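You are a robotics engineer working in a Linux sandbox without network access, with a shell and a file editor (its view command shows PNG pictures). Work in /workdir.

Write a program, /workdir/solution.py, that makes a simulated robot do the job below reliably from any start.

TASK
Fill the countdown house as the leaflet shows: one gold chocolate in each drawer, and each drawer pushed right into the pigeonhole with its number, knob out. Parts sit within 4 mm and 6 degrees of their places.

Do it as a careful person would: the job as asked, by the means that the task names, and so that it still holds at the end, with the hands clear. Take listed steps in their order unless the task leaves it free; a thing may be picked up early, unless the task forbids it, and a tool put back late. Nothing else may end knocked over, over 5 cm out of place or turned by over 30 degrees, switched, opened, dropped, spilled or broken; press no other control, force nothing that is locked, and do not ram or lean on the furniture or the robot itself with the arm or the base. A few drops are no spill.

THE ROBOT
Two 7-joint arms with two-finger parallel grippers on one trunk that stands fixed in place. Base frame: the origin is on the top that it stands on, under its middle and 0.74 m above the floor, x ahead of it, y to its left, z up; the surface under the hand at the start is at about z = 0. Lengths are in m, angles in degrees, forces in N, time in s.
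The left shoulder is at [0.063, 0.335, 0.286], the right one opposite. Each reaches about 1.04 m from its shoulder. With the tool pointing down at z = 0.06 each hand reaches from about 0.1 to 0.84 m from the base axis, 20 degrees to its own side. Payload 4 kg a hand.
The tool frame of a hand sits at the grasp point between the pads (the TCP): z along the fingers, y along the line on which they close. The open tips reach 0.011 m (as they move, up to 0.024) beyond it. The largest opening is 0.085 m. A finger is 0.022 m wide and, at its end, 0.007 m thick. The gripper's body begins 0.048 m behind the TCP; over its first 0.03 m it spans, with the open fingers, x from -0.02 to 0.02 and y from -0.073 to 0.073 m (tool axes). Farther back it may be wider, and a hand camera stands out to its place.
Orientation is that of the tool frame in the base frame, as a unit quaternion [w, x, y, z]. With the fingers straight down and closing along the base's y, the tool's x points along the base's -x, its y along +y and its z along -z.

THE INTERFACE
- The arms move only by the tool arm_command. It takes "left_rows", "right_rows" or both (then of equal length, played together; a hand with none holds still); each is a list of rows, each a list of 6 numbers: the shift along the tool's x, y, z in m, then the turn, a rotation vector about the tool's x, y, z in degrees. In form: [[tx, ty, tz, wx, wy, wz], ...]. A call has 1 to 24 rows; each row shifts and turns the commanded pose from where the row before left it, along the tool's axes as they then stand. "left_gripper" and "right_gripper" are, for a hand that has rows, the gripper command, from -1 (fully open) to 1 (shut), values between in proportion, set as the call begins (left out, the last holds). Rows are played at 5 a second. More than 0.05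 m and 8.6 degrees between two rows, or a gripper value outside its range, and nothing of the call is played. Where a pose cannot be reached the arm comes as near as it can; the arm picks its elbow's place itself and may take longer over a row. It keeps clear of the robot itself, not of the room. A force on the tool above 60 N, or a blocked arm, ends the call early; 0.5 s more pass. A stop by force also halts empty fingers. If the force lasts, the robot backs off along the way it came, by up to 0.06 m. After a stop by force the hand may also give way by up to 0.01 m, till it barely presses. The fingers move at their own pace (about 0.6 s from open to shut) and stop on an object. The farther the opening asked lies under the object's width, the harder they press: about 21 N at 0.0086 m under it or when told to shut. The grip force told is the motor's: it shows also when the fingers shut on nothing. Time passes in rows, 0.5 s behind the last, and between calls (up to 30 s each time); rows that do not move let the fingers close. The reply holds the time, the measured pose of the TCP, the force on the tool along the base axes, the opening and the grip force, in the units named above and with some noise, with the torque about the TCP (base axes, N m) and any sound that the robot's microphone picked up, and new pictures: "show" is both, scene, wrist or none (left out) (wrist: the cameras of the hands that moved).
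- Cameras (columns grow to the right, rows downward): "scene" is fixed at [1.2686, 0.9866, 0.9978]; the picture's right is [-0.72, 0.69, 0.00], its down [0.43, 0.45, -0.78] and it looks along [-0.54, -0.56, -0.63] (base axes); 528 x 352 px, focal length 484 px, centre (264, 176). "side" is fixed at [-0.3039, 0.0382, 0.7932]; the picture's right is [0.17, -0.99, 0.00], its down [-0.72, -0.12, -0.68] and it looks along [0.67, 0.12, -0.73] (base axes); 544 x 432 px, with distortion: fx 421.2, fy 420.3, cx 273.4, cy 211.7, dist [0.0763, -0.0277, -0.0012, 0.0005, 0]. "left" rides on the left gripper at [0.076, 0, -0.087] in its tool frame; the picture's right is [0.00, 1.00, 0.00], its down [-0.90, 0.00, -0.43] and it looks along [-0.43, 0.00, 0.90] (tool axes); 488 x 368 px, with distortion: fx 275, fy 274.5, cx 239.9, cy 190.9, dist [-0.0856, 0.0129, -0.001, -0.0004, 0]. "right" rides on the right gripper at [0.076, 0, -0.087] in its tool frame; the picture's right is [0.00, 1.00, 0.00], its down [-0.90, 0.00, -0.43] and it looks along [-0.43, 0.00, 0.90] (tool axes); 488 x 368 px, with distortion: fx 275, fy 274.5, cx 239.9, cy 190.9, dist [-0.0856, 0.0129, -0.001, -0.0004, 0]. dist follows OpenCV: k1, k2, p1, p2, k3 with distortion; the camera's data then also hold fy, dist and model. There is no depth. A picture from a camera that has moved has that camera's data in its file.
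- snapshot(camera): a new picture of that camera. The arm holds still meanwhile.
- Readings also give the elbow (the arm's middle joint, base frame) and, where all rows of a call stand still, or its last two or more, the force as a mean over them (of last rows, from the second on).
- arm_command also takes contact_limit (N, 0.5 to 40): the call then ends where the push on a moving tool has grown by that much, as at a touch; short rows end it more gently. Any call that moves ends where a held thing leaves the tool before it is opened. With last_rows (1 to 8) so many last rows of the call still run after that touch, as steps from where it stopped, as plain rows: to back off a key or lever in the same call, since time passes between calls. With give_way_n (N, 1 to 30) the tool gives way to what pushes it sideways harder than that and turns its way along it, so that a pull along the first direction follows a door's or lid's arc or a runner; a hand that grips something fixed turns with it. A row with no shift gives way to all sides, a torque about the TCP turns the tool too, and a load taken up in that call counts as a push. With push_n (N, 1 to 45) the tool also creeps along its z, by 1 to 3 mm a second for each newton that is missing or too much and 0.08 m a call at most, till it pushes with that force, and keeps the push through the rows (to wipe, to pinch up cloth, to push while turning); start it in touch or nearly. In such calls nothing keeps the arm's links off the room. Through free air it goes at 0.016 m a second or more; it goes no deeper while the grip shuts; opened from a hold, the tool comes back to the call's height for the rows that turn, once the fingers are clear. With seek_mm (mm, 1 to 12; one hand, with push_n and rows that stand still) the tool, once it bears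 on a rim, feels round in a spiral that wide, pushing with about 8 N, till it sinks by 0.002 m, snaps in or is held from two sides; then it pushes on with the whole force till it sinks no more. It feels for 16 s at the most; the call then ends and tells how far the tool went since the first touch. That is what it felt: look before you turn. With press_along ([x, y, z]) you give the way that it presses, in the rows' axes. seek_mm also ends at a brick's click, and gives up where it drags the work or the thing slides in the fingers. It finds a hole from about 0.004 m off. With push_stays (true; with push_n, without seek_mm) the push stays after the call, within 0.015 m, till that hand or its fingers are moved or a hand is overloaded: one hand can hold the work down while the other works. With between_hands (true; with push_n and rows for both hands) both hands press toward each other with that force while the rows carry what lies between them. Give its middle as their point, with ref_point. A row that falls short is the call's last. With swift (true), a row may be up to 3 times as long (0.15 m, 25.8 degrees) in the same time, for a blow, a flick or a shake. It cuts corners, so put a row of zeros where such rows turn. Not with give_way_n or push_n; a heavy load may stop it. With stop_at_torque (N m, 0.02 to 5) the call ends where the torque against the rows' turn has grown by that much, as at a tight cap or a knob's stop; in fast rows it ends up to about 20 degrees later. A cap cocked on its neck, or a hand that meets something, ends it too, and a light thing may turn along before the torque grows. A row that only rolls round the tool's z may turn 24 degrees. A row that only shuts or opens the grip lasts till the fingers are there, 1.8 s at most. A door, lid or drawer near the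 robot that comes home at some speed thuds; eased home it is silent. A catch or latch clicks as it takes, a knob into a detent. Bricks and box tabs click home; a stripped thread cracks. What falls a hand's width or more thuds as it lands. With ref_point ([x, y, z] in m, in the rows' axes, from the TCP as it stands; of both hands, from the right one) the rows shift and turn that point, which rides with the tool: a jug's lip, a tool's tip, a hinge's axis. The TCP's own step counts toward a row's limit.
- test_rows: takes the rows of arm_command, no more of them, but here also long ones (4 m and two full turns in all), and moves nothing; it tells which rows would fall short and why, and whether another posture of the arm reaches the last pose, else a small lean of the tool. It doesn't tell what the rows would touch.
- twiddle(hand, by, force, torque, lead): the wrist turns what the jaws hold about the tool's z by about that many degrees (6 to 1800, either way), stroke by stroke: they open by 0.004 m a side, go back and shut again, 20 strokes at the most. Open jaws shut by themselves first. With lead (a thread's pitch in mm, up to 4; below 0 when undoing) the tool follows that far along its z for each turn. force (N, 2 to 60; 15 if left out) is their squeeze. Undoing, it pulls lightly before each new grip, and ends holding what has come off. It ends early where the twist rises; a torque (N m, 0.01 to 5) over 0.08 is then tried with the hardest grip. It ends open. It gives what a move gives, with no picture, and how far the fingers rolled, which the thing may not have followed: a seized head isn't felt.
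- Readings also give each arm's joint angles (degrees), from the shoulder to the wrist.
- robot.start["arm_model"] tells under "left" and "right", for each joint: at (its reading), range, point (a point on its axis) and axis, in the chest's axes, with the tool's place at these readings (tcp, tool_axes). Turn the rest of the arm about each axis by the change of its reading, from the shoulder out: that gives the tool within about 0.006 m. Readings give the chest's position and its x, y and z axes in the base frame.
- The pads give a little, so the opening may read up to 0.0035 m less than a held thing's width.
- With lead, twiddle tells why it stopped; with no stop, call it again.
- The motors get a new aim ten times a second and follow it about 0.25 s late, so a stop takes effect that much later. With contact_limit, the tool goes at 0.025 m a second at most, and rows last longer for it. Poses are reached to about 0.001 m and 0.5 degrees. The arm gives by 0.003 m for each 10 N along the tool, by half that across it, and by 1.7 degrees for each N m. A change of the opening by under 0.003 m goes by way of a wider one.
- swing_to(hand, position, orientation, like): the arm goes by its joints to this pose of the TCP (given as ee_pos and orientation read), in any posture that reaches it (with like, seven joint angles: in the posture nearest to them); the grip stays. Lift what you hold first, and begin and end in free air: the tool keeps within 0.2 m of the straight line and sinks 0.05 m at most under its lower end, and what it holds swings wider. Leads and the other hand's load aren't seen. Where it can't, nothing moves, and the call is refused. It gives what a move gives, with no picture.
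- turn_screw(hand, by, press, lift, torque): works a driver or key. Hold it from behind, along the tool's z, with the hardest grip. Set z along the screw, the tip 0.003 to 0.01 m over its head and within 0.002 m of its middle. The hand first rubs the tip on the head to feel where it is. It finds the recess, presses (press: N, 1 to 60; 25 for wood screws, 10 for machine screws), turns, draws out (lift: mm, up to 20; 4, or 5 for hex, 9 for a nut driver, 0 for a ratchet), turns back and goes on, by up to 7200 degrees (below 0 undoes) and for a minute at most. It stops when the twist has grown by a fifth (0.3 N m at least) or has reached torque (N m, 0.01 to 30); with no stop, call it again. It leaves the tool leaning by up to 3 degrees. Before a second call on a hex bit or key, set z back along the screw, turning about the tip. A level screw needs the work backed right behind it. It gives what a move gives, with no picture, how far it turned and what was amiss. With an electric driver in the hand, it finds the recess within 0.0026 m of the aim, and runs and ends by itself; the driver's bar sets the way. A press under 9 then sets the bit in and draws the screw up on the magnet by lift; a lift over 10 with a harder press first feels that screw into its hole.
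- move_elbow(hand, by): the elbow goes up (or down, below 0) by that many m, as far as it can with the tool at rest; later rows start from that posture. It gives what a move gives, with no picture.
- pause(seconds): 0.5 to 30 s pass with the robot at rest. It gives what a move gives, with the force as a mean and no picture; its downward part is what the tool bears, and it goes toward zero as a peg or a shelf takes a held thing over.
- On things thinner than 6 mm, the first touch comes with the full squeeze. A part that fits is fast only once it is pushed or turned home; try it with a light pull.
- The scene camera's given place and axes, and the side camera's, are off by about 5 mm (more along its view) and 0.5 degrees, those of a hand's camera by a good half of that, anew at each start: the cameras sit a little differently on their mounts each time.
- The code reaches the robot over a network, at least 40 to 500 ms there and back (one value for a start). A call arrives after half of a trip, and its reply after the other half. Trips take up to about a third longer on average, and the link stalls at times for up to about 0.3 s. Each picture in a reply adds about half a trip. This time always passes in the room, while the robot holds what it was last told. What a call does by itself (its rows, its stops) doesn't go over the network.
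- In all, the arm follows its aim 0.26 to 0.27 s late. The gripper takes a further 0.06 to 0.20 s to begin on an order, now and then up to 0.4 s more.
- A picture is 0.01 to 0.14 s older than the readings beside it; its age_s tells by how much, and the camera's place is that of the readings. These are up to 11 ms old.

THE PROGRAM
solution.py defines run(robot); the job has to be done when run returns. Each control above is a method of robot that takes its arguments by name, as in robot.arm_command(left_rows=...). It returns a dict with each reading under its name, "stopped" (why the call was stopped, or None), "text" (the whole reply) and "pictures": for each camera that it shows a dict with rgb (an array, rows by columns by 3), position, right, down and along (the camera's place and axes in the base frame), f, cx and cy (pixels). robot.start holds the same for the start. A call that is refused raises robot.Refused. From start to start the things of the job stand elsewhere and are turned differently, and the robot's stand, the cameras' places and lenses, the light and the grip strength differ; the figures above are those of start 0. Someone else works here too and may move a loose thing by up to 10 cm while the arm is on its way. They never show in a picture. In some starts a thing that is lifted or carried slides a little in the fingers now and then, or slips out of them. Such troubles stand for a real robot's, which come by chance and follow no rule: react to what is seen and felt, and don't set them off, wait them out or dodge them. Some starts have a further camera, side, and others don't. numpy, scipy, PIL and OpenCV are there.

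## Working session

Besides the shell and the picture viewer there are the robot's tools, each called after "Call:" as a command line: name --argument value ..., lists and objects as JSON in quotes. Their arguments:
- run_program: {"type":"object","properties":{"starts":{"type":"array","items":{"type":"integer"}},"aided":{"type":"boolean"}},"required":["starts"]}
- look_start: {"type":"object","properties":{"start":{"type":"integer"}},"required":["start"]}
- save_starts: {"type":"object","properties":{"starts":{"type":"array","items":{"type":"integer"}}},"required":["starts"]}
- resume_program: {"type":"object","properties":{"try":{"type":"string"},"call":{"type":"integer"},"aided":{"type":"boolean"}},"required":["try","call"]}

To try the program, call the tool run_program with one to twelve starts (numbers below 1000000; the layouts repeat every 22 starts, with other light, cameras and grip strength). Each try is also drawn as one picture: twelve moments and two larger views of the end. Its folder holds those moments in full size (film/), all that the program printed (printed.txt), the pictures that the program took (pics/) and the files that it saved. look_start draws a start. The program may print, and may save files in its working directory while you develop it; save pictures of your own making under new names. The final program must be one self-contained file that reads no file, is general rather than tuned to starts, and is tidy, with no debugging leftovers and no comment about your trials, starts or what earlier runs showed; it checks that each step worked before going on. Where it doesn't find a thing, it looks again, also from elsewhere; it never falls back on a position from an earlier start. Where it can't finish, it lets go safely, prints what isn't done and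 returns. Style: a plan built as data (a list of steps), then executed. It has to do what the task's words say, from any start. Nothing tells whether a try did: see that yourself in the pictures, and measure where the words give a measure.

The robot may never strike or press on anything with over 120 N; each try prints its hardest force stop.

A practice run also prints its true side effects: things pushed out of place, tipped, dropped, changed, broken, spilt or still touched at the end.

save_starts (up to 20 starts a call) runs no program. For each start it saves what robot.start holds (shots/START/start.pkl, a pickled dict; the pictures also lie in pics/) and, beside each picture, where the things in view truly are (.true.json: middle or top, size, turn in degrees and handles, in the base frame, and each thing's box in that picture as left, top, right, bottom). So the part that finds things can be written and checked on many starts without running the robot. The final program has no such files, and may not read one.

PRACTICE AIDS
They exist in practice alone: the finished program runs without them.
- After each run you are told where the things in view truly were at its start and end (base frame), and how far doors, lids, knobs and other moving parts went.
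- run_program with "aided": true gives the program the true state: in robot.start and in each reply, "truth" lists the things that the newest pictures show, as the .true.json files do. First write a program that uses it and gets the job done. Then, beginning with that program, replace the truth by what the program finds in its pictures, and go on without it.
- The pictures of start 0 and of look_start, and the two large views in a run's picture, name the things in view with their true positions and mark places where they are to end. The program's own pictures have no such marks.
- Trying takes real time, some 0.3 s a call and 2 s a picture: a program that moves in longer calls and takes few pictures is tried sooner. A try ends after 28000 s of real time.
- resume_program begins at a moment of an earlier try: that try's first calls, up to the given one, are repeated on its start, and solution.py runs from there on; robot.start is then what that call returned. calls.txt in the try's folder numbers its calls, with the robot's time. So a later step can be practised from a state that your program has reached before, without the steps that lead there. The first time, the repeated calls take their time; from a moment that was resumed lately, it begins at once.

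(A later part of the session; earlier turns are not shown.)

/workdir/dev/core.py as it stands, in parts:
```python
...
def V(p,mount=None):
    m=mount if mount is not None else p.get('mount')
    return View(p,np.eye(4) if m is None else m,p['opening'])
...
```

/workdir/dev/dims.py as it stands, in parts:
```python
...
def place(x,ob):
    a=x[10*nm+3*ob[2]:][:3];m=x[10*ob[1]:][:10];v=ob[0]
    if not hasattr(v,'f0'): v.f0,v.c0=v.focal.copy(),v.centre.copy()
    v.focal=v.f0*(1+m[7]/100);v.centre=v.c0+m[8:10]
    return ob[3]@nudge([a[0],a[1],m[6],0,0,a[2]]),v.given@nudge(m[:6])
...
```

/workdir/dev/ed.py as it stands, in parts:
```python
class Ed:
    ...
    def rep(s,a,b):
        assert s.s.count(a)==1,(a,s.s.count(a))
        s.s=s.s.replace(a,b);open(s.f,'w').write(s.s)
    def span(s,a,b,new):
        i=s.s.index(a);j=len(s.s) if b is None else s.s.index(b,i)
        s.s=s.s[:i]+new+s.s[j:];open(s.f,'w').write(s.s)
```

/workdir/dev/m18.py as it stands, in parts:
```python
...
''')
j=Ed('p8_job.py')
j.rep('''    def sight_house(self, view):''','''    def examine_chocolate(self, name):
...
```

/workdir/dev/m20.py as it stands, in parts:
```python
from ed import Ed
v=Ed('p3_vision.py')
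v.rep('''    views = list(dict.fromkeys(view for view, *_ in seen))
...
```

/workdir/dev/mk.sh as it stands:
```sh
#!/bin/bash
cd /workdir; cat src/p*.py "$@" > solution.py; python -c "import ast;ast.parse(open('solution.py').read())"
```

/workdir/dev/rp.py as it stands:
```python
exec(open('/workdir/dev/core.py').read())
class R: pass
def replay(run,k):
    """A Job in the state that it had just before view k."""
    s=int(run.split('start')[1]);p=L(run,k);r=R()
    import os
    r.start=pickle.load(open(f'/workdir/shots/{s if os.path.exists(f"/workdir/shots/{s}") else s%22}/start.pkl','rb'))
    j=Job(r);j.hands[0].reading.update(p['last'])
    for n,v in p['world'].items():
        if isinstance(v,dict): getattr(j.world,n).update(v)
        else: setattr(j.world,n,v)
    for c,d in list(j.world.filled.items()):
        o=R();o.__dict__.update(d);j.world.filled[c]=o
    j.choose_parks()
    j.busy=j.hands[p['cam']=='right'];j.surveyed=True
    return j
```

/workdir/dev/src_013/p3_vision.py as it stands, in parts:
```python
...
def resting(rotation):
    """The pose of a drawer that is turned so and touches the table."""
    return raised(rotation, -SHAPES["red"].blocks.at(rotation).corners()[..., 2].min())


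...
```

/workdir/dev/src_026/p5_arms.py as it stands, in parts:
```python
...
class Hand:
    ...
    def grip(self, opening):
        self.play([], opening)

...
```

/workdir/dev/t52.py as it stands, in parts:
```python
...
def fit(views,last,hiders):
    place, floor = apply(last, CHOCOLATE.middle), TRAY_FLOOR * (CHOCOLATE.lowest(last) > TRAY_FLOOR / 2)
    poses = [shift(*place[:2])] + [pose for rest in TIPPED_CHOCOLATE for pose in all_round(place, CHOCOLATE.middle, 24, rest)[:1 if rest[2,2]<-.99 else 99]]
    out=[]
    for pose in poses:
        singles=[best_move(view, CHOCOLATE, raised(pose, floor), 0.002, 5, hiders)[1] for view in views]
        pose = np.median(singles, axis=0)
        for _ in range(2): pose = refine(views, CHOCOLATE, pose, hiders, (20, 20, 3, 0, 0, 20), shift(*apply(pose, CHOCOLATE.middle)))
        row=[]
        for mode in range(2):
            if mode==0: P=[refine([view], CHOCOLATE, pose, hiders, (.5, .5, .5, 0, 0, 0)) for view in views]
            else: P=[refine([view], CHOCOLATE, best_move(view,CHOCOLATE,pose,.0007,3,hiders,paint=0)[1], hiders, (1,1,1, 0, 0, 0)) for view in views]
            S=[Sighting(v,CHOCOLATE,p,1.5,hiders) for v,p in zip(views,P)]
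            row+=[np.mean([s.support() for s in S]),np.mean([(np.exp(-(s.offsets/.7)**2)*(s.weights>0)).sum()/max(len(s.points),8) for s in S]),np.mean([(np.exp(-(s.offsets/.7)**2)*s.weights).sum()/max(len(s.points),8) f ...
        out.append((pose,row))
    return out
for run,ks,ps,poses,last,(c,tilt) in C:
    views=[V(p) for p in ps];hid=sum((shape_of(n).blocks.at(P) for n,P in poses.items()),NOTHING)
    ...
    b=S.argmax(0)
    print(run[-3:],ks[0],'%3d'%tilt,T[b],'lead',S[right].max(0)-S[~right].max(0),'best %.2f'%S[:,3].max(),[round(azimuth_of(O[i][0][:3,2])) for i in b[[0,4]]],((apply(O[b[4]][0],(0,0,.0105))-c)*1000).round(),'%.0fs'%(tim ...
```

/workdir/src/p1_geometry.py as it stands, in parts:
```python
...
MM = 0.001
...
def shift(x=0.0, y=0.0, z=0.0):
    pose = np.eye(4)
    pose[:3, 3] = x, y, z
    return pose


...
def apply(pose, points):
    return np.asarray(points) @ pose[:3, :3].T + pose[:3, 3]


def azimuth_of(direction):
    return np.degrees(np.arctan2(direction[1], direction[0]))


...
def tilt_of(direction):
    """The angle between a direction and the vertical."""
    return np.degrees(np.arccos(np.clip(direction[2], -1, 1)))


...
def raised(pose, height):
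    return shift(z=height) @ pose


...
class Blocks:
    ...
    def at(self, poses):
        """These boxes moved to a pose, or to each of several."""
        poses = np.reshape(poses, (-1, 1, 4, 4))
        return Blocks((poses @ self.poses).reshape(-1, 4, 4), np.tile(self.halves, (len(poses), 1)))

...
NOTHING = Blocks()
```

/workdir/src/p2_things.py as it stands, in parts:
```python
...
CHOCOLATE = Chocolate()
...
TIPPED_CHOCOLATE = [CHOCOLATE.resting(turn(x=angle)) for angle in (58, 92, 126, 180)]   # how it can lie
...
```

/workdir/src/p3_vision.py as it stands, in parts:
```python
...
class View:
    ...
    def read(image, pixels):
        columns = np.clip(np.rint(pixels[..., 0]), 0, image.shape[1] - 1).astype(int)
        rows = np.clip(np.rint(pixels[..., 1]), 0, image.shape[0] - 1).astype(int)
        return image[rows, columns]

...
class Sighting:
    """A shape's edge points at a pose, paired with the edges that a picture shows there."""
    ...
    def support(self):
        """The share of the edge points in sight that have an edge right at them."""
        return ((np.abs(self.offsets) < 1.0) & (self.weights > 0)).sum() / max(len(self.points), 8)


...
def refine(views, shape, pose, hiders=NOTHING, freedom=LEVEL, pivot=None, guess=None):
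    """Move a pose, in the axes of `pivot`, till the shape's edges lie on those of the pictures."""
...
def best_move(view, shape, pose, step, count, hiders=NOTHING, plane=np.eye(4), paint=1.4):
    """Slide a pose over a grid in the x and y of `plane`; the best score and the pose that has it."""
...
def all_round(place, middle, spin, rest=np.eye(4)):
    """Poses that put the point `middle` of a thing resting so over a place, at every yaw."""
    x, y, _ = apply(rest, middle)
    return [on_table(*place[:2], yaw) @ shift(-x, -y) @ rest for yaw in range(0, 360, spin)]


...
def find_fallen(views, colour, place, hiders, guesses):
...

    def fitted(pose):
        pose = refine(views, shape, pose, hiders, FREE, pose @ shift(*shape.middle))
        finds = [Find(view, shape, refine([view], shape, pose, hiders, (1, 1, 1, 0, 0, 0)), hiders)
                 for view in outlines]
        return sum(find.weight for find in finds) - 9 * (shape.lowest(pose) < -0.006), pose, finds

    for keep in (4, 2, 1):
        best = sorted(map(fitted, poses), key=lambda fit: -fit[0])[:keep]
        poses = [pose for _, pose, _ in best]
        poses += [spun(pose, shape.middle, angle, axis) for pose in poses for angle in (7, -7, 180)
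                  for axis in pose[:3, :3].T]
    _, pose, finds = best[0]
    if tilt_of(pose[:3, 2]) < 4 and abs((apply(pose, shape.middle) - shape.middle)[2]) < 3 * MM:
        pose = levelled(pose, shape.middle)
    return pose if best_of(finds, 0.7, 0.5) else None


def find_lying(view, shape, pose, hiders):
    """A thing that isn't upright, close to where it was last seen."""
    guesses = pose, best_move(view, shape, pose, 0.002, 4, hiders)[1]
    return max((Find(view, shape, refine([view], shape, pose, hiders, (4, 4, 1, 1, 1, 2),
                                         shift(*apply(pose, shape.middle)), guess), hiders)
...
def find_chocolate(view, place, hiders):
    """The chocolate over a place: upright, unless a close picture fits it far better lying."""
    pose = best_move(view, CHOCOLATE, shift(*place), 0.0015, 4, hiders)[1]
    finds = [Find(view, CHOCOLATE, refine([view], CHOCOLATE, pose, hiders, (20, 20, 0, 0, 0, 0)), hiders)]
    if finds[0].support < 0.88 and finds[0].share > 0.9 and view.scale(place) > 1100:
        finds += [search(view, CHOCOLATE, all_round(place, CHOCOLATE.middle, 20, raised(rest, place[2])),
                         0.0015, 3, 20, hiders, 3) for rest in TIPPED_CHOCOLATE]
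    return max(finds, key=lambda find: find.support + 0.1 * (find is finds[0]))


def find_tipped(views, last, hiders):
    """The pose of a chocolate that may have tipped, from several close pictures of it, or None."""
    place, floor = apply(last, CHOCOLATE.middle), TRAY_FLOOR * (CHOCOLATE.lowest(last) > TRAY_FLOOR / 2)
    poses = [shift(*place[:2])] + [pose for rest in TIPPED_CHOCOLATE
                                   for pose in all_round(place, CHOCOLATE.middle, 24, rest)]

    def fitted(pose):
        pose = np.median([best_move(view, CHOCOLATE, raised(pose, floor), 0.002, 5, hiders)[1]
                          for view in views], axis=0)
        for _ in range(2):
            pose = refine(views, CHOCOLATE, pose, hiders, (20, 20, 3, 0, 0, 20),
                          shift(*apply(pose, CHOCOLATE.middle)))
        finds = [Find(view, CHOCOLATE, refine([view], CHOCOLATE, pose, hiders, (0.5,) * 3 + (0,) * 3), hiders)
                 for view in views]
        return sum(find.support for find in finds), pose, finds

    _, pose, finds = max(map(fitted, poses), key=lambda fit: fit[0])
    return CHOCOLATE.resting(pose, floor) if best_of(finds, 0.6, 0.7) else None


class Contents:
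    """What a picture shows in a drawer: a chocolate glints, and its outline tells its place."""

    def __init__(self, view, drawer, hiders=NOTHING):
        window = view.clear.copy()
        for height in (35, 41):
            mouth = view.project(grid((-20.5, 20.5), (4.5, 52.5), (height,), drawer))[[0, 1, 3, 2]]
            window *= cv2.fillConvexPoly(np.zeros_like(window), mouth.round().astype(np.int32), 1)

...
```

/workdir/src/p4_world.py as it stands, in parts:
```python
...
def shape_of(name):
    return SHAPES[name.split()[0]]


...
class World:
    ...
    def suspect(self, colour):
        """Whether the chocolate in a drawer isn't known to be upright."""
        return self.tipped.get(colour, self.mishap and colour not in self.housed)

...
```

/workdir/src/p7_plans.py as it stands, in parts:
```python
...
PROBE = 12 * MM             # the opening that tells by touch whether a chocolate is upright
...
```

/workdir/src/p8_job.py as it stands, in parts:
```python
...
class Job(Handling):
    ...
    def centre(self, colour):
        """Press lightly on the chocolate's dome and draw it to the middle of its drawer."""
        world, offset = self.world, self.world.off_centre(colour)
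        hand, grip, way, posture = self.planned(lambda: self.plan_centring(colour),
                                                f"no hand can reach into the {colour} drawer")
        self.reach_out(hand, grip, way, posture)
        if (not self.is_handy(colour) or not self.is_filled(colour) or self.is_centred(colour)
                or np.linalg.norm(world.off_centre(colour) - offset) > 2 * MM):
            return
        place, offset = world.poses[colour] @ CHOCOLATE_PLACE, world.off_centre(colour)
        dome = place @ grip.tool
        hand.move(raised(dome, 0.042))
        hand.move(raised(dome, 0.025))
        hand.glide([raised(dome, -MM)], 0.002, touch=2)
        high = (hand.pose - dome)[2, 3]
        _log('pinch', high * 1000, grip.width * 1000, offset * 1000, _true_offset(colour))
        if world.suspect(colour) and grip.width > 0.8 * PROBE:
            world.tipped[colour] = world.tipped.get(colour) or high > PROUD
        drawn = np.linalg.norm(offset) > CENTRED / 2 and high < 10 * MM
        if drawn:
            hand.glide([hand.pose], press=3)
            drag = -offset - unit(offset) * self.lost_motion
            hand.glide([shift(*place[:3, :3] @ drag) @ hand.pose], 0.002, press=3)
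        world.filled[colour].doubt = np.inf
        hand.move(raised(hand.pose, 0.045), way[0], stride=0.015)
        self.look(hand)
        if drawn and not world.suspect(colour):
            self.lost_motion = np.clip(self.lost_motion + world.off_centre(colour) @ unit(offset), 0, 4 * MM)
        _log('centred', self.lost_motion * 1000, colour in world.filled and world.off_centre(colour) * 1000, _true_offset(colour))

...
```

```bash
cd /workdir/dev; export OMP_NUM_THREADS=1; python - <<'EOF'
s=open('t52.py').read()
a=s.index("        for mode in range(2):");b=s.index("        out.append")
s=s[:a]+"""        P=[refine([view], CHOCOLATE, pose, hiders, (.5, .5, .5, 0, 0, 0)) for view in views]
        S=[Sighting(v,CHOCOLATE,p,1.5,hiders) for v,p in zip(views,P)]
        for base in (1,.85,.7,.55):
            row.append(np.mean([(s.support()-base)*len(s.points)/36+base for s in S]))
        for base in (.6,.45):
            row.append(np.mean([((np.exp(-(s.offsets/.8)**2)*s.weights).sum()-base*len(s.points))/36+base for s in S]))
"""+s[b:]
s=s.replace("'best %.2f'%S[:,3].max()","'up %.2f'%S[0,0]").replace("b[[0,4]]","b[[0,2,5]]")
open('t53.py','w').write(s)
EOF
python t53.py 0 > o1.txt 2>&1 & python t53.py 1 > o2.txt 2>&1; wait; cat o1.txt o2.txt | sort -k3,3n
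```

```text
102 45   0 [  0 180 180 180   0 180] lead [ 0.03 -0.01 -0.04 -0.08  0.01 -0.03] up 1.00 [0, -98, -98] [-1. -1.  1.] 3s
102 62   0 [  0   0 180 180   0 180] lead [ 0.04  0.   -0.03 -0.07  0.01 -0.03] up 1.00 [0, -128, -128] [-1. -1.  1.] 3s
103 38   0 [0 0 0 0 0 0] lead [0.19 0.16 0.12 0.09 0.12 0.09] up 1.00 [0, 0, 0] [-0.  1.  0.] 3s
103 43   0 [0 0 0 0 0 0] lead [0.11 0.11 0.11 0.11 0.18 0.13] up 1.00 [0, 0, 0] [-0.  1. -0.] 3s
103 65   0 [  0   0   0 180   0   0] lead [ 0.1   0.05  0.   -0.05  0.06  0.01] up 1.00 [0, 0, 0] [-0.  0.  0.] 3s
109 30   0 [0 0 0 0 0 0] lead [0.12 0.12 0.12 0.08 0.16 0.11] up 1.00 [0, 0, 0] [ 1.  0. -0.] 3s
109 33   0 [  0   0 180 180   0 180] lead [ 0.04  0.   -0.03 -0.07  0.01 -0.03] up 0.97 [0, -83, -83] [ 1. -0.  1.] 3s
105 52   1 [  0   0   0 180   0   0] lead [ 0.09  0.06  0.02 -0.01  0.11  0.08] up 0.96 [0, 0, 0] [ 1.  1. -0.] 3s
102 24  58 [58 58 58 58 58 58] lead [0.14 0.14 0.14 0.14 0.17 0.17] up 0.80 [-58, -58, -58] [-0. -2.  1.] 3s
103 23  58 [58 58 58 58 58 58] lead [0.2  0.14 0.08 0.02 0.24 0.18] up 0.69 [-28, -28, -28] [ 1. -0.  0.] 3s
102 38  92 [92 92 92 92 92 92] lead [0.05 0.07 0.09 0.11 0.07 0.09] up 0.69 [-47, -47, -47] [-1. -1. -1.] 3s
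102 55  92 [58 58 58 92 92 92] lead [-0.06 -0.03 -0.01  0.01  0.03  0.05] up 0.69 [-44, -44, -58] [-0. -0. -1.] 3s
105 30  92 [92 92 92 92 92 92] lead [0.06 0.08 0.1  0.12 0.05 0.07] up 0.72 [157, 157, 157] [-0.  1. -1.] 3s
105 36  92 [92 92 92 92 92 92] lead [0.06 0.09 0.11 0.13 0.09 0.12] up 0.69 [141, 141, 141] [-0.  1. -1.] 3s
105 67  92 [92 92 92 92 92 92] lead [0.01 0.05 0.1  0.14 0.05 0.09] up 0.73 [-135, -135, -136] [-1.  0. -2.] 3s
105 72  92 [92 92 92 92 92 92] lead [0.11 0.13 0.16 0.17 0.08 0.1 ] up 0.73 [-126, -126, -126] [-0. -0. -1.] 3s
103 58  93 [92 92 92 92 92 92] lead [0.05 0.09 0.13 0.18 0.06 0.11] up 0.77 [141, 141, 141] [-1.  1. -1.] 3s
105 44  93 [92 92 92 92 92 92] lead [0.15 0.17 0.19 0.19 0.15 0.16] up 0.69 [78, 78, 78] [ 1.  1. -1.] 3s
102 31 126 [126 126 126 126 126 126] lead [0.1  0.14 0.19 0.23 0.08 0.12] up 0.81 [-51, -51, -51] [-1. -1.  0.] 3s
105 23 126 [126 126 126 126  58 126] lead [ 0.04  0.08  0.12  0.16 -0.02  0.04] up 0.78 [97, 97, 109] [0. 2. 1.] 3s
105 60 126 [ 58  58  58 126 126 126] lead [-0.14 -0.08 -0.02  0.04  0.01  0.07] up 0.74 [55, 55, -145] [-1. -0. -3.] 3s
109 23 126 [ 58 126 126 126  58 126] lead [-0.06  0.    0.07  0.13 -0.03  0.03] up 0.62 [-10, -43, -43] [2. 0. 2.] 3s
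103 30 180 [  0   0   0 180   0   0] lead [-0.12 -0.07 -0.01  0.04 -0.07 -0.02] up 0.98 [0, 0, 0] [0. 1. 6.] 3s
103 51 180 [  0   0 180 180 180 180] lead [-0.06 -0.    0.05  0.1   0.07  0.12] up 0.91 [0, -86, -86] [ 0.  1. -3.] 3s
```

```bash
cd /workdir/dev; export OMP_NUM_THREADS=1; cat > m21.py <<'EOF'
from ed import Ed
v=Ed('p3_vision.py')
v.span('''    poses = [shift(*place[:2])] + [pose for rest in TIPPED_CHOCOLATE''','''class Contents:''','''
    def fitted(pose):
        pose = np.median([best_move(view, CHOCOLATE, raised(pose, floor), 0.002, 5, hiders)[1]
                          for view in views], axis=0)
        for _ in range(2):
            pose = refine(views, CHOCOLATE, pose, hiders, (20, 20, 3, 0, 0, 20),
                          shift(*apply(pose, CHOCOLATE.middle)))
        return pose, [Sighting(view, CHOCOLATE, refine([view], CHOCOLATE, pose, hiders, (0.5,) * 3 + (0,) * 3),
                               1.5, hiders) for view in views]

    def explained(fit):
        return sum((sighting.support() - 0.55) * len(sighting.points) for sighting in fit[1])

    pose, sightings = standing = fitted(shift(*place[:2]))
    if np.median([sighting.support() for sighting in sightings]) < 0.9 or abs(pose[2, 3] - floor) > 2.5 * MM:
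        pose, sightings = max([standing] + [fitted(pose) for rest in TIPPED_CHOCOLATE for pose in all_round(
            place, CHOCOLATE.middle, 24, rest)], key=explained)
    return CHOCOLATE.resting(pose, floor) if explained((pose, sightings)) > 3 * len(views) else None


''')
v.rep('''0.0015, 3, 20, hiders, 3) for rest in TIPPED_CHOCOLATE]''','''0.0015, 3, 20, hiders, 3) for rest in TIPPED_CHOCOLATE[1:3]]''')
EOF
PYTHONPATH=. python m21.py; cat > t54.py <<'EOF'
exec(open('/workdir/dev/rp.py').read())
for run,ks,ps,poses,last,(c,tilt) in pickle.load(open('exam.pkl','rb'))[int(sys.argv[1])::2]:
    views=[V(p) for p in ps];hid=sum((shape_of(n).blocks.at(P) for n,P in poses.items()),NOTHING);o=[]
    for sub in (views,views[:2],views[1:],views[:1]):
        P=find_tipped(sub,last,hid);o.append(P is not None and (round(tilt_of(P[:3,2])),round(azimuth_of(P[:3,2]))))
    P=find_tipped(views,shift(.04,.03)@last,hid)
    print(run[-3:],ks[0],'%3d'%tilt,o,'ghost',P is not None,flush=True)
EOF
python t54.py 0 > o1.txt 2>&1 & python t54.py 1 > o2.txt 2>&1; wait; cat o1.txt o2.txt | sort -k3,3n; sed -n 223,282p ../runs/028_start103/log.txt | cut -c1-230 | grep -v "err "
```

```text
102 45   0 [(0, 0), (0, 0), (0, 0), (0, 0)] ghost False
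102 62   0 [(0, 0), (0, 0), (0, 0), (0, 0)] ghost False
103 38   0 [(0, 0), (0, 0), (0, 0), (0, 0)] ghost False
103 43   0 [(0, 0), (0, 0), (0, 0), (0, 0)] ghost False
103 65   0 [(0, 0), (0, 0), (0, 0), (0, 0)] ghost False
109 30   0 [(0, 0), (0, 0), (0, 0), (0, 0)] ghost True
109 33   0 [(0, 0), (0, 0), (0, 0), (180, -111)] ghost False
105 52   1 [(0, 0), (0, 0), (0, 0), (180, 101)] ghost False
102 24  58 [(58, -58), (58, -54), (58, -61), (126, 6)] ghost False
103 23  58 [(58, -28), (58, -29), (126, 159), (58, -28)] ghost False
102 38  92 [(92, -47), (92, -45), (92, -49), (92, -46)] ghost False
102 55  92 [(92, -62), (92, -59), (92, -55), (180, -18)] ghost False
105 30  92 [(92, 157), (92, 158), (92, 156), (92, 157)] ghost False
105 36  92 [(92, 141), (92, 142), (92, 141), (92, 142)] ghost False
105 67  92 [(92, -135), (92, -133), (92, -136), (92, -133)] ghost False
105 72  92 [(92, -126), (92, -124), (92, -128), (180, -14)] ghost False
103 58  93 [(92, 141), (92, 141), (92, 141), (92, 142)] ghost False
105 44  93 [(92, 78), (92, 78), (92, 81), (92, 77)] ghost False
102 31 126 [(126, -51), (126, -46), (126, -51), (126, -45)] ghost False
105 23 126 [(126, 97), (126, 100), (126, 104), (126, 100)] ghost False
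105 60 126 [(126, -145), (126, -135), (126, -137), (126, -146)] ghost False
109 23 126 [(126, -43), (126, -42), (126, -49), (126, -43)] ghost False
103 30 180 [(180, -63), (180, -91), (180, 9), (180, 80)] ghost False
103 51 180 [(180, 58), (180, 177), (180, -148), (180, 77)] ghost False
STEP put a chocolate into the red drawer
    556.7s cpu 38 left 11 [597.6 339.9 340.8] [ -2.  32.  -1.  57.   1.  91. 149.]  open 85.1 0N [0.5, -0.1, -0.2]  
    562.9s cpu 38 left 9 [280.7  25.2  97.9] [ 52.  27.  -3. 117.   2.  36. 152.]  open 39.6 0N [0.3, 0.6, -0.4]  
  view 33 left
    565.2s cpu 38 left 3 [277.3  30.1  97.1] [ 52.  26.  -3. 118.   2.  35. 152.]  open 39.6 0N [-0.4, -0.5, 0.5]  
  view 34 left
    569.8s cpu 39 left 4 [278.   31.4  34.9] [ 52.  35.  -2. 121.   2.  24. 152.]  open 39.6 0N [0.2, -0.8, -0.2]  
    571.4s cpu 39 left 2 [278.1  31.4  35. ] [ 52.  35.  -2. 121.   2.  24. 152.]  open 22.3 8N [-0.5, -0.3, 0.0]  
    575.1s cpu 39 left 14 [408.5 -68.8  83.2] [ 48.  43.  -1.  86.   1.  51. 158.]  open 22.3 8N [-0.2, 0.2, 0.7]  
  view 35 left
held [ 1.1  1.3  0.8 -0.   0.  -0. ] 0.6470588235294118 0.4722222222222222 0.5555556
    577.8s cpu 39 left 4 [358.9 -43.2  84.8] [ 50.  38.  -2.  98.   2.  45. 154.]  open 22.3 8N [-0.4, 0.9, 0.1]  
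    580.1s cpu 39 left 10 [372.3 -50.6  87.1] [ 40.  76. -13.  32.  -3. 118. 158.]  open 22.3 8N [-0.3, -0.4, 0.4]  
SETBACK the left hand fell short
    581.2s cpu 39 left 24 [372.6 -50.5  87.4] [ 40.  76. -13.  32.  -3. 118. 158.]  open 22.3 8N [0.8, -0.2, 0.7]  
    582.4s cpu 39 left 15 [376.  -52.   84.1] [ 40.  77. -13.  31.  -4. 117. 158.]  open 22.3 8N [-0.8, 0.1, -0.6]  
    588.0s cpu 39 left 24 [313.8   1.1  52.9] [ 39.  45. -14.  95.   3.  57. 156.]  open 22.3 8N [0.3, -0.9, 0.3]  
    591.9s cpu 39 left 15 [277.4  31.3  36.3] [ 48.  35.  -7. 121.  10.  24. 144.]  open 22.3 8N [0.3, -0.1, -0.4]  
    593.4s cpu 39 left 2 [277.4  31.3  36.2] [ 48.  35.  -7. 121.  10.  24. 144.]  open 30.8 0N [0.0, 0.8, -0.5]  
    595.4s cpu 39 left 6 [277.5  32.5  97.1] [ 46.  27. -10. 118.   7.  35. 147.]  open 30.8 0N [-0.5, -1.0, -0.2]  
  view 36 left
    599.2s cpu 40 left 10 [276.5  33.2 340.1] [ 41.   8. -15.  91.   2.  80. 152.]  open 30.8 0N [0.1, 0.0, 0.3]  
  view 37 left
STEP find an upright chocolate for the red drawer
    606.6s cpu 40 left 10 [313.6 133.9  94.2] [ -2.  33.  -7. 131. -54.  42. 154.]  open 30.8 0N [0.5, 0.7, 0.8]  
  view 38 left
    611.2s cpu 41 left 11 [376.2 311.9 341. ] [  7.   1.   5. 100.  -0.  79. 106.]  open 30.8 0N [0.6, -0.1, -0.2]  
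    628.2s cpu 41 left 8 [301.3  -3.8 138.9] [  79.   32.   37.  104.  -21.   57. -154.]  open 30.8 0N [-0.1, 0.4, 0.0]  
  view 39 left
    631.7s cpu 42 left 8 [314.4 -26.1 340.6] [  82.   20.   41.   80.  -13.   85. -163.]  open 30.8 0N [-0.6, 0.4, -0.5]  
    651.1s cpu 42 left 10 [382.3  45.6  95.9] [ 23.  53.  -9.  77. -14.  82. 151.]  open 30.8 0N [0.1, -0.1, 0.7]  
  view 40 left
examined chocolate 6 3 0 (np.float64(0.0), array([277.4,  32.7,  14.5])) [([0.277, 0.031, 0.015], 0)]
STEP have the red drawer at hand
STEP put a chocolate into the red drawer
    658.2s cpu 45 left 11 [550.5  75.3 340. ] [ 26.  35.  -3.  52.   1.  93. 147.]  open 30.8 0N [-0.2, -0.5, 0.3]  
    665.4s cpu 45 left 9 [275.   32.2  95.7] [ 14.  41. -59. 117.  48.  49. 143.]  open 39.4 0N [0.0, 0.5, -0.1]  
  view 41 left
SETBACK chocolate 6 is no longer where it was
    669.2s cpu 46 left 10 [277.1  33.2 341.1] [ -1.  26. -82.  90.  25.  86. 163.]  open 39.4 0N [0.1, 0.4, 0.2]  
  view 42 left
```

```bash
cd /workdir/dev; export OMP_NUM_THREADS=1; cat > m22.py <<'EOF'
from ed import Ed
v=Ed('p3_vision.py')
v.rep('''            pose = refine(views, CHOCOLATE, pose, hiders, (20, 20, 3, 0, 0, 20),
''','''            pose = refine(views, CHOCOLATE, pose, hiders, (20, 20, 3, 0, 0, 20 * (abs(pose[2, 2]) < 0.99)),
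''')
j=Ed('p8_job.py')
j.rep('''        if world.suspect(colour) and grip.width > 0.8 * PROBE:
''','''        probing = world.suspect(colour)
        if probing and grip.width > 0.8 * PROBE:
''')
j.rep('''        if drawn and not world.suspect(colour):
''','''        if drawn and not probing:
''')
EOF
PYTHONPATH=. python m22.py; timeout 550 python t8.py 0 13 3 8 > o1.txt 2>&1 & timeout 550 python t8.py 16 7 18 11 > o2.txt 2>&1; wait; cat o1.txt o2.txt
```

```text
0: | Fl50/0/6 Cr0/6 Sl55/6 Pl40 2s | Fl50/0/6 Cr0/6 Sl55/6 Pl20 4s | Cr0/2 Sl35/2 Pl20 1s | Fl3/6/6 Cr0/6 Sl42/2 Pl37 4s | Cr26/2 Sl55/2 Pl20 8s | Fl50/0/2 Cr0/6 Sl55/2 Pl20 7s | Fl50/0/2 Cr0/2 Sl55/2 Pl20 2s | Fl57/3/2 Fl3/4/2 Cr0/6 Sl42/2 Pl42 8s
13: | Fr50/0/6 Cl0/6 Sr41/4 Pr37 21s | Fr50/0/6 Cl0/6 Sr35/2 Pr37 12s | Cl0/6 Sr47/2 Pr37 51s | Fr50/0/6 Cl0/6 Sr35/2 Pr37 14s | Fr50/0/2 Cr14/10 Sr47/2 Pr37 23s | Fr50/0/2 Cr14/6 Sr47/2 Pr42 15s | Fr50/0/2 Cr14/2 Sr41/2 Pr42 4s | Fr50/0/2 Cl14/2 Sr35/2 Pr35 4s
3: | Cr0/6 Sr35/6 Pr40 3s | Fr50/0/6 Cr0/6 Sl55/2 Pl40 2s | Cl0/6 Sl42/2 Pl40 1s | Fr50/0/6 Cr0/6 Sl55/2 Pl35 1s | Fl50/0/2 Cl14/2 Sl55/2 Pl45 5s | Fr50/1/2 Cr14/4 Sl55/2 Pl45 4s | Fr50/0/2 Cr0/6 Sl55/2 Pl45 1s | Fr50/0/2 Cr0/6 Sl55/2 Pl35 2s
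8: | Fr50/1/6 Cr14/2 Sr35/6 Pr40 7s | Fr57/2/6 Cr0/6 Sl55/2 Pl40 2s | Fr50/0/2 Cr0/4 Sl55/2 Pl40 2s | Fr57/2/6 Cr0/6 Sl55/2 Pl37 2s | Cr26/6 Sl55/2 Pl35 5s | Fr50/1/2 Cr14/2 Sl55/2 Pl45 5s | Fr57/2/2 Cr0/6 Sl55/2 Pl45 2s | Fr57/2/2 Cr0/6 Sl55/2 Pl37 2s
16: | Fl50/0/6 Cr0/6 Sl55/4 Pl17 2s | Fl50/0/6 Cr0/6 Sl55/2 Pl20 3s | Cr14/2 Sl42/2 Pl37 2s | Fl50/2/6! Fl57/3/2! Cr0/6 Sl45/2! Pr17 9s | Cr14/6 Sl55/2 Pl20 1s | Fl50/0/2 Cr0/6 Sl55/2 Pl20 10s | Fl3/5/2 Cr0/2 Sl42/2 Pl42 4s | Fl50/2/2! Fl57/3/2! Fr57/2/2! Cr0/6 Sr17/2! Pr20 17s
7: | Cr14/6 Sl47/6 Pl37 11s | Fr50/0/6 Cr0/6 Sl35/6 Pl37 3s | Cr0/6 Sl41/2 Pl37 1s | Fr50/0/6 Cr0/6 Sl55/2 Pl37 2s | Fr50/1/2 Cr0/2 Sr35/2 Pr35 19s | Fr50/0/2 Cr0/6 Sl55/2 Pl42 2s | Fr50/0/2 Cr0/2 Sl55/2 Pl42 1s | Fr50/0/2 Cr0/2 Sl55/2 Pl37 2s
18: | Fr50/0/6 Cr0/6 Sl55/6 Pl37 2s | Fr50/0/6 Cr0/6 Sl55/6 Pl37 2s | Cl0/6 Sr37/2 Pr37 1s | Fr50/0/6 Cr0/6 Sl55/2 Pl37 2s | Fr50/1/2 Cr0/4 Sr35/2 Pr35 10s | Fr50/1/2 Cr14/2 Sl55/2 Pl45 6s | Fr50/0/2 Cr0/6 Sl55/2 Pl45 1s | Fr50/0/2 Cr0/6 Sl55/2 Pl37 2s
11: | Fr50/0/6 Cr0/6 Sr35/2 Pr37 3s | Fr50/0/6 Cr0/6 Sr35/2 Pr37 3s | Fr50/0/2 Cr0/2 Sl55/2 Pl37 4s | Fr50/0/6 Cr0/6 Sr41/2 Pr37 9s | Fr50/0/2 Cr0/6 Sr35/2 Pr35 2s | Fr50/0/2 Cr0/6 Sr37/2 Pr42 3s | Fr50/0/2 Cr0/6 Sr41/2 Pr42 2s | Fr50/0/2 Cr0/6 Sr41/2 Pr37 5s
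```

```bash
cd /workdir; dev/mk.sh dev/debug.py
```

```text
(no output)
```

Call:
run_program --starts '[198,214,211,201,206,209]' --aided true

```text
start 198: the program ran to its end; ended at 1354 s after 571 calls; force stops 0; side effects: none; picture: runs/029_start198/film.png
truly, at the start (base frame, m): countdown house middle [0.389, 0.072, 0.109], turned -180.0 degrees; red little drawer middle [0.726, 0.199, 0.021], turned -177.0 degrees; gold chocolate middle [0.165, 0.187, 0.015], turned 169.0 degrees; orange little drawer middle [0.635, 0.337, 0.021], turned 175.0 degrees; gold chocolate middle [0.112, 0.197, 0.015], turned -151.0 degrees; yellow little drawer middle [0.448, 0.273, 0.021], turned 168.0 degrees; gold chocolate middle [0.059, 0.207, 0.015], turned -111.0 degrees; green little drawer middle [0.835, 0.338, 0.021], turned -145.0 degrees; gold chocolate middle [0.006, 0.217, 0.015], turned -71.0 degrees; teal little drawer middle [0.533, 0.32, 0.021], turned 180.0 degrees; gold chocolate middle [0.155, 0.132, 0.015], turned -31.0 degrees; blue little drawer middle [0.645, 0.202, 0.021], turned 167.0 degrees; gold chocolate middle [0.102, 0.142, 0.015], turned 9.0 degrees; purple little drawer middle [0.72, 0.341, 0.021], turned -174.0 degrees; gold chocolate middle [0.049, 0.152, 0.015], turned 49.0 degrees; pink little drawer middle [0.869, 0.182, 0.021], turned 166.0 degrees
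truly, at the end (base frame, m): countdown house middle [0.389, 0.072, 0.109], turned -180.0 degrees; red little drawer middle [0.476, 0.104, 0.107], turned -180.0 degrees; gold chocolate middle [0.475, 0.095, 0.101], turned 171.0 degrees; orange little drawer middle [0.417, 0.103, 0.107], turned 180.0 degrees; gold chocolate middle [0.361, 0.094, 0.101], turned -135.0 degrees; yellow little drawer middle [0.36, 0.103, 0.107], turned -180.0 degrees; gold chocolate middle [0.475, 0.094, 0.051], turned 138.0 degrees; green little drawer middle [0.302, 0.103, 0.107], turned -180.0 degrees; gold chocolate middle [0.303, 0.094, 0.051], turned 169.0 degrees; teal little drawer middle [0.476, 0.104, 0.057], turned -180.0 degrees; gold chocolate middle [0.418, 0.095, 0.101], turned 42.0 degrees; blue little drawer middle [0.417, 0.103, 0.057], turned -180.0 degrees; gold chocolate middle [0.303, 0.095, 0.101], turned 9.0 degrees; purple little drawer middle [0.36, 0.103, 0.057], turned -180.0 degrees; gold chocolate middle [0.417, 0.093, 0.051], turned 45.0 degrees; pink little drawer middle [0.302, 0.104, 0.057], turned 179.0 degrees
Setback in the step to slide the red drawer into its pigeonhole: stopped in row 11 (left hand): the held thing left the tool
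Setback in the step to have the pink drawer at hand: stopped in row 17 (left hand): the held thing left the tool

start 214: the program ran to its end; ended at 1761 s after 639 calls; force stops 0; side effects: none; picture: runs/029_start214/film.png
truly, at the start (base frame, m): countdown house middle [0.363, 0.083, 0.109], turned -173.0 degrees; red little drawer middle [0.731, 0.127, 0.021], turned 164.0 degrees; gold chocolate middle [0.132, 0.195, 0.015], turned 176.0 degrees; orange little drawer middle [0.624, 0.322, 0.021], turned 179.0 degrees; gold chocolate middle [0.078, 0.199, 0.015], turned -144.0 degrees; yellow little drawer middle [0.446, 0.306, 0.021], turned -156.0 degrees; gold chocolate middle [0.024, 0.204, 0.015], turned -104.0 degrees; green little drawer middle [0.825, 0.354, 0.021], turned 161.0 degrees; gold chocolate middle [-0.029, 0.208, 0.015], turned -64.0 degrees; teal little drawer middle [0.549, 0.238, 0.021], turned 170.0 degrees; gold chocolate middle [0.128, 0.14, 0.015], turned -24.0 degrees; blue little drawer middle [0.639, 0.15, 0.021], turned -170.0 degrees; gold chocolate middle [0.074, 0.144, 0.015], turned 16.0 degrees; purple little drawer middle [0.753, 0.237, 0.021], turned -179.0 degrees; gold chocolate middle [0.02, 0.148, 0.015], turned 56.0 degrees; pink little drawer middle [0.848, 0.199, 0.021], turned -155.0 degrees
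truly, at the end (base frame, m): countdown house middle [0.363, 0.083, 0.109], turned -173.0 degrees; red little drawer middle [0.445, 0.127, 0.107], turned -173.0 degrees; gold chocolate middle [0.445, 0.118, 0.101], turned 177.0 degrees; orange little drawer middle [0.389, 0.117, 0.107], turned -173.0 degrees; gold chocolate middle [0.334, 0.101, 0.101], turned 173.0 degrees; yellow little drawer middle [0.331, 0.11, 0.107], turned -173.0 degrees; gold chocolate middle [0.275, 0.096, 0.101], turned -109.0 degrees; green little drawer middle [0.273, 0.103, 0.107], turned -173.0 degrees; gold chocolate middle [0.448, 0.115, 0.051], turned -66.0 degrees; teal little drawer middle [0.446, 0.124, 0.057], turned -173.0 degrees; gold chocolate middle [0.389, 0.105, 0.101], turned -21.0 degrees; blue little drawer middle [0.389, 0.117, 0.057], turned -173.0 degrees; gold chocolate middle [0.276, 0.094, 0.051], turned -23.0 degrees; purple little drawer middle [0.331, 0.11, 0.057], turned -173.0 degrees; gold chocolate middle [0.39, 0.108, 0.051], turned 54.0 degrees; pink little drawer middle [0.274, 0.104, 0.057], turned -173.0 degrees
Setback in the step to slide the orange drawer into its pigeonhole: the chocolate has slid in the orange drawer
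Setback in the step to slide the orange drawer into its pigeonhole: stopped in row 12 (left hand): the held thing left the tool
Setback in the step to have the green drawer at hand: stopped in row 18 (left hand): the held thing left the tool

start 211: the program ran to its end; ended at 1464 s after 550 calls; force stops 0; side effects: none; picture: runs/029_start211/film.png
truly, at the start (base frame, m): countdown house middle [0.244, 0.042, 0.109], turned 69.0 degrees; red little drawer middle [0.414, -0.332, 0.021], turned 88.0 degrees; gold chocolate middle [0.391, 0.278, 0.015], turned 95.0 degrees; orange little drawer middle [0.545, -0.241, 0.021], turned 95.0 degrees; gold chocolate middle [0.386, 0.332, 0.015], turned 135.0 degrees; yellow little drawer middle [0.424, -0.12, 0.021], turned 70.0 degrees; gold chocolate middle [0.381, 0.386, 0.015], turned 175.0 degrees; green little drawer middle [0.545, -0.412, 0.021], turned 75.0 degrees; gold chocolate middle [0.376, 0.439, 0.015], turned -145.0 degrees; teal little drawer middle [0.539, -0.022, 0.021], turned 67.0 degrees; gold chocolate middle [0.335, 0.273, 0.015], turned -105.0 degrees; blue little drawer middle [0.431, -0.244, 0.021], turned 63.0 degrees; gold chocolate middle [0.33, 0.327, 0.015], turned -65.0 degrees; purple little drawer middle [0.529, -0.321, 0.021], turned 92.0 degrees; gold chocolate middle [0.325, 0.38, 0.015], turned -25.0 degrees; pink little drawer middle [0.435, -0.436, 0.021], turned 96.0 degrees
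truly, at the end (base frame, m): countdown house middle [0.244, 0.042, 0.109], turned 69.0 degrees; red little drawer middle [0.242, -0.051, 0.107], turned 69.0 degrees; gold chocolate middle [0.232, -0.046, 0.101], turned 86.0 degrees; orange little drawer middle [0.263, 0.003, 0.107], turned 69.0 degrees; gold chocolate middle [0.255, 0.009, 0.101], turned 134.0 degrees; yellow little drawer middle [0.284, 0.058, 0.107], turned 69.0 degrees; gold chocolate middle [0.276, 0.062, 0.101], turned 172.0 degrees; green little drawer middle [0.305, 0.111, 0.107], turned 69.0 degrees; gold chocolate middle [0.298, 0.113, 0.101], turned -143.0 degrees; teal little drawer middle [0.242, -0.05, 0.057], turned 69.0 degrees; gold chocolate middle [0.234, -0.046, 0.051], turned -103.0 degrees; blue little drawer middle [0.263, 0.004, 0.057], turned 69.0 degrees; gold chocolate middle [0.255, 0.008, 0.051], turned -102.0 degrees; purple little drawer middle [0.284, 0.057, 0.057], turned 69.0 degrees; gold chocolate middle [0.275, 0.06, 0.051], turned 15.0 degrees; pink little drawer middle [0.305, 0.111, 0.057], turned 69.0 degrees
Setback in the step to have the red drawer at hand: the red drawer's contents aren't as they were
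Setback in the step to slide the purple drawer into its pigeonhole: the purple drawer catches in its pigeonhole

start 201: the program ran to its end; ended at 1434 s after 560 calls; force stops 0; side effects: none; picture: runs/029_start201/film.png
truly, at the start (base frame, m): countdown house middle [0.247, -0.14, 0.109], turned 149.0 degrees; red little drawer middle [0.541, -0.333, 0.021], turned 136.0 degrees; gold chocolate middle [0.347, 0.071, 0.015], turned 137.0 degrees; orange little drawer middle [0.62, -0.117, 0.021], turned 125.0 degrees; gold chocolate middle [0.307, 0.108, 0.015], turned 177.0 degrees; yellow little drawer middle [0.421, -0.064, 0.021], turned 150.0 degrees; gold chocolate middle [0.268, 0.145, 0.015], turned -143.0 degrees; green little drawer middle [0.724, -0.421, 0.021], turned 125.0 degrees; gold chocolate middle [0.229, 0.181, 0.015], turned -103.0 degrees; teal little drawer middle [0.511, 0.001, 0.021], turned 141.0 degrees; gold chocolate middle [0.309, 0.03, 0.015], turned -63.0 degrees; blue little drawer middle [0.539, -0.079, 0.021], turned 125.0 degrees; gold chocolate middle [0.269, 0.067, 0.015], turned -23.0 degrees; purple little drawer middle [0.669, -0.194, 0.021], turned 113.0 degrees; gold chocolate middle [0.23, 0.104, 0.015], turned 17.0 degrees; pink little drawer middle [0.645, -0.351, 0.021], turned 147.0 degrees
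truly, at the end (base frame, m): countdown house middle [0.247, -0.14, 0.109], turned 149.0 degrees; red little drawer middle [0.338, -0.159, 0.107], turned 149.0 degrees; gold chocolate middle [0.233, -0.106, 0.101], turned 138.0 degrees; orange little drawer middle [0.288, -0.129, 0.107], turned 149.0 degrees; gold chocolate middle [0.374, -0.047, 0.015], turned 176.0 degrees; yellow little drawer middle [0.239, -0.099, 0.107], turned 149.0 degrees; gold chocolate middle [0.283, -0.136, 0.051], turned 140.0 degrees; green little drawer middle [0.189, -0.068, 0.107], turned 149.0 degrees; gold chocolate middle [0.284, -0.134, 0.101], turned -105.0 degrees; teal little drawer middle [0.337, -0.158, 0.057], turned 149.0 degrees; gold chocolate middle [0.332, -0.166, 0.101], turned -52.0 degrees; blue little drawer middle [0.288, -0.128, 0.057], turned 149.0 degrees; gold chocolate middle [0.333, -0.166, 0.051], turned 13.0 degrees; purple little drawer middle [0.238, -0.098, 0.057], turned 149.0 degrees; gold chocolate middle [0.235, -0.107, 0.051], turned 15.0 degrees; pink little drawer middle [0.379, -0.04, 0.021], turned 149.0 degrees
Setback in the step to slide the orange drawer into its pigeonhole: the chocolate has slid in the orange drawer
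Setback in the step to have the orange drawer at hand: the orange drawer's contents aren't as they were
Setback in the step to put a chocolate into the teal drawer: the teal drawer isn't as it was
Setback in the step to slide the pink drawer into its pigeonhole: the pink drawer can't be taken to its pigeonhole
Setback in the step to have the pink drawer at hand: the pink drawer can't be fetched
Setback in the step to have the pink drawer at hand: the pink drawer can't be fetched
Not done: have the pink drawer at hand
Not done: slide the pink drawer into its pigeonhole
Not done: push the pink drawer right in

start 206: the program ran to its end; ended at 1250 s after 467 calls; force stops 0; side effects: none; picture: runs/029_start206/film.png
truly, at the start (base frame, m): countdown house middle [0.25, -0.147, 0.109], turned 144.0 degrees; red little drawer middle [0.596, -0.301, 0.021], turned 169.0 degrees; gold chocolate middle [0.301, 0.081, 0.015], turned 124.0 degrees; orange little drawer middle [0.636, -0.14, 0.021], turned 141.0 degrees; gold chocolate middle [0.271, 0.126, 0.015], turned 164.0 degrees; yellow little drawer middle [0.479, -0.04, 0.021], turned 124.0 degrees; gold chocolate middle [0.241, 0.171, 0.015], turned -156.0 degrees; green little drawer middle [0.728, -0.261, 0.021], turned 130.0 degrees; gold chocolate middle [0.211, 0.216, 0.015], turned -116.0 degrees; teal little drawer middle [0.412, -0.115, 0.021], turned 143.0 degrees; gold chocolate middle [0.254, 0.05, 0.015], turned -76.0 degrees; blue little drawer middle [0.484, -0.227, 0.021], turned 130.0 degrees; gold chocolate middle [0.225, 0.095, 0.015], turned -36.0 degrees; purple little drawer middle [0.672, -0.207, 0.021], turned 137.0 degrees; gold chocolate middle [0.195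, 0.14, 0.015], turned 4.0 degrees; pink little drawer middle [0.685, -0.411, 0.021], turned 103.0 degrees
truly, at the end (base frame, m): countdown house middle [0.249, -0.147, 0.109], turned 144.0 degrees; red little drawer middle [0.338, -0.173, 0.107], turned 144.0 degrees; gold chocolate middle [0.333, -0.18, 0.101], turned 154.0 degrees; orange little drawer middle [0.292, -0.139, 0.107], turned 144.0 degrees; gold chocolate middle [0.239, -0.112, 0.101], turned 130.0 degrees; yellow little drawer middle [0.245, -0.105, 0.107], turned 144.0 degrees; gold chocolate middle [0.19, -0.077, 0.101], turned -153.0 degrees; green little drawer middle [0.197, -0.07, 0.107], turned 144.0 degrees; gold chocolate middle [0.285, -0.145, 0.051], turned -82.0 degrees; teal little drawer middle [0.338, -0.173, 0.057], turned 144.0 degrees; gold chocolate middle [0.285, -0.146, 0.101], turned -80.0 degrees; blue little drawer middle [0.291, -0.139, 0.057], turned 144.0 degrees; gold chocolate middle [0.193, -0.079, 0.051], turned -72.0 degrees; purple little drawer middle [0.244, -0.105, 0.057], turned 144.0 degrees; gold chocolate middle [0.332, -0.182, 0.051], turned 8.0 degrees; pink little drawer middle [0.198, -0.071, 0.057], turned 144.0 degrees

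start 209: the program ran to its end; ended at 1318 s after 547 calls; force stops 0; side effects: none; picture: runs/029_start209/film.png
truly, at the start (base frame, m): countdown house middle [0.235, -0.214, 0.109], turned 109.0 degrees; red little drawer middle [0.369, -0.525, 0.021], turned 90.0 degrees; gold chocolate middle [0.458, -0.1, 0.015], turned 94.0 degrees; orange little drawer middle [0.55, -0.441, 0.021], turned 95.0 degrees; gold chocolate middle [0.454, -0.046, 0.015], turned 134.0 degrees; yellow little drawer middle [0.423, -0.333, 0.021], turned 108.0 degrees; gold chocolate middle [0.451, 0.008, 0.015], turned 174.0 degrees; green little drawer middle [0.531, -0.625, 0.021], turned 107.0 degrees; gold chocolate middle [0.447, 0.062, 0.015], turned -146.0 degrees; teal little drawer middle [0.533, -0.338, 0.021], turned 74.0 degrees; gold chocolate middle [0.402, -0.104, 0.015], turned -106.0 degrees; blue little drawer middle [0.373, -0.42, 0.021], turned 99.0 degrees; gold chocolate middle [0.398, -0.05, 0.015], turned -66.0 degrees; purple little drawer middle [0.512, -0.542, 0.021], turned 80.0 degrees; gold chocolate middle [0.395, 0.004, 0.015], turned -26.0 degrees; pink little drawer middle [0.375, -0.609, 0.021], turned 125.0 degrees
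truly, at the end (base frame, m): countdown house middle [0.235, -0.214, 0.109], turned 109.0 degrees; red little drawer middle [0.292, -0.286, 0.107], turned 109.0 degrees; gold chocolate middle [0.286, -0.288, 0.101], turned 97.0 degrees; orange little drawer middle [0.274, -0.233, 0.107], turned 109.0 degrees; gold chocolate middle [0.247, -0.183, 0.101], turned 114.0 degrees; yellow little drawer middle [0.255, -0.178, 0.107], turned 109.0 degrees; gold chocolate middle [0.265, -0.232, 0.051], turned 172.0 degrees; green little drawer middle [0.236, -0.121, 0.107], turned 109.0 degrees; gold chocolate middle [0.227, -0.123, 0.051], turned -148.0 degrees; teal little drawer middle [0.292, -0.286, 0.057], turned 109.0 degrees; gold chocolate middle [0.267, -0.236, 0.101], turned -102.0 degrees; blue little drawer middle [0.273, -0.231, 0.057], turned 109.0 degrees; gold chocolate middle [0.229, -0.123, 0.101], turned -62.0 degrees; purple little drawer middle [0.255, -0.177, 0.057], turned 109.0 degrees; gold chocolate middle [0.283, -0.288, 0.051], turned -26.0 degrees; pink little drawer middle [0.236, -0.121, 0.057], turned 109.0 degrees
Setback in the step to put a chocolate into the yellow drawer: the grip on chocolate 5 failed
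```

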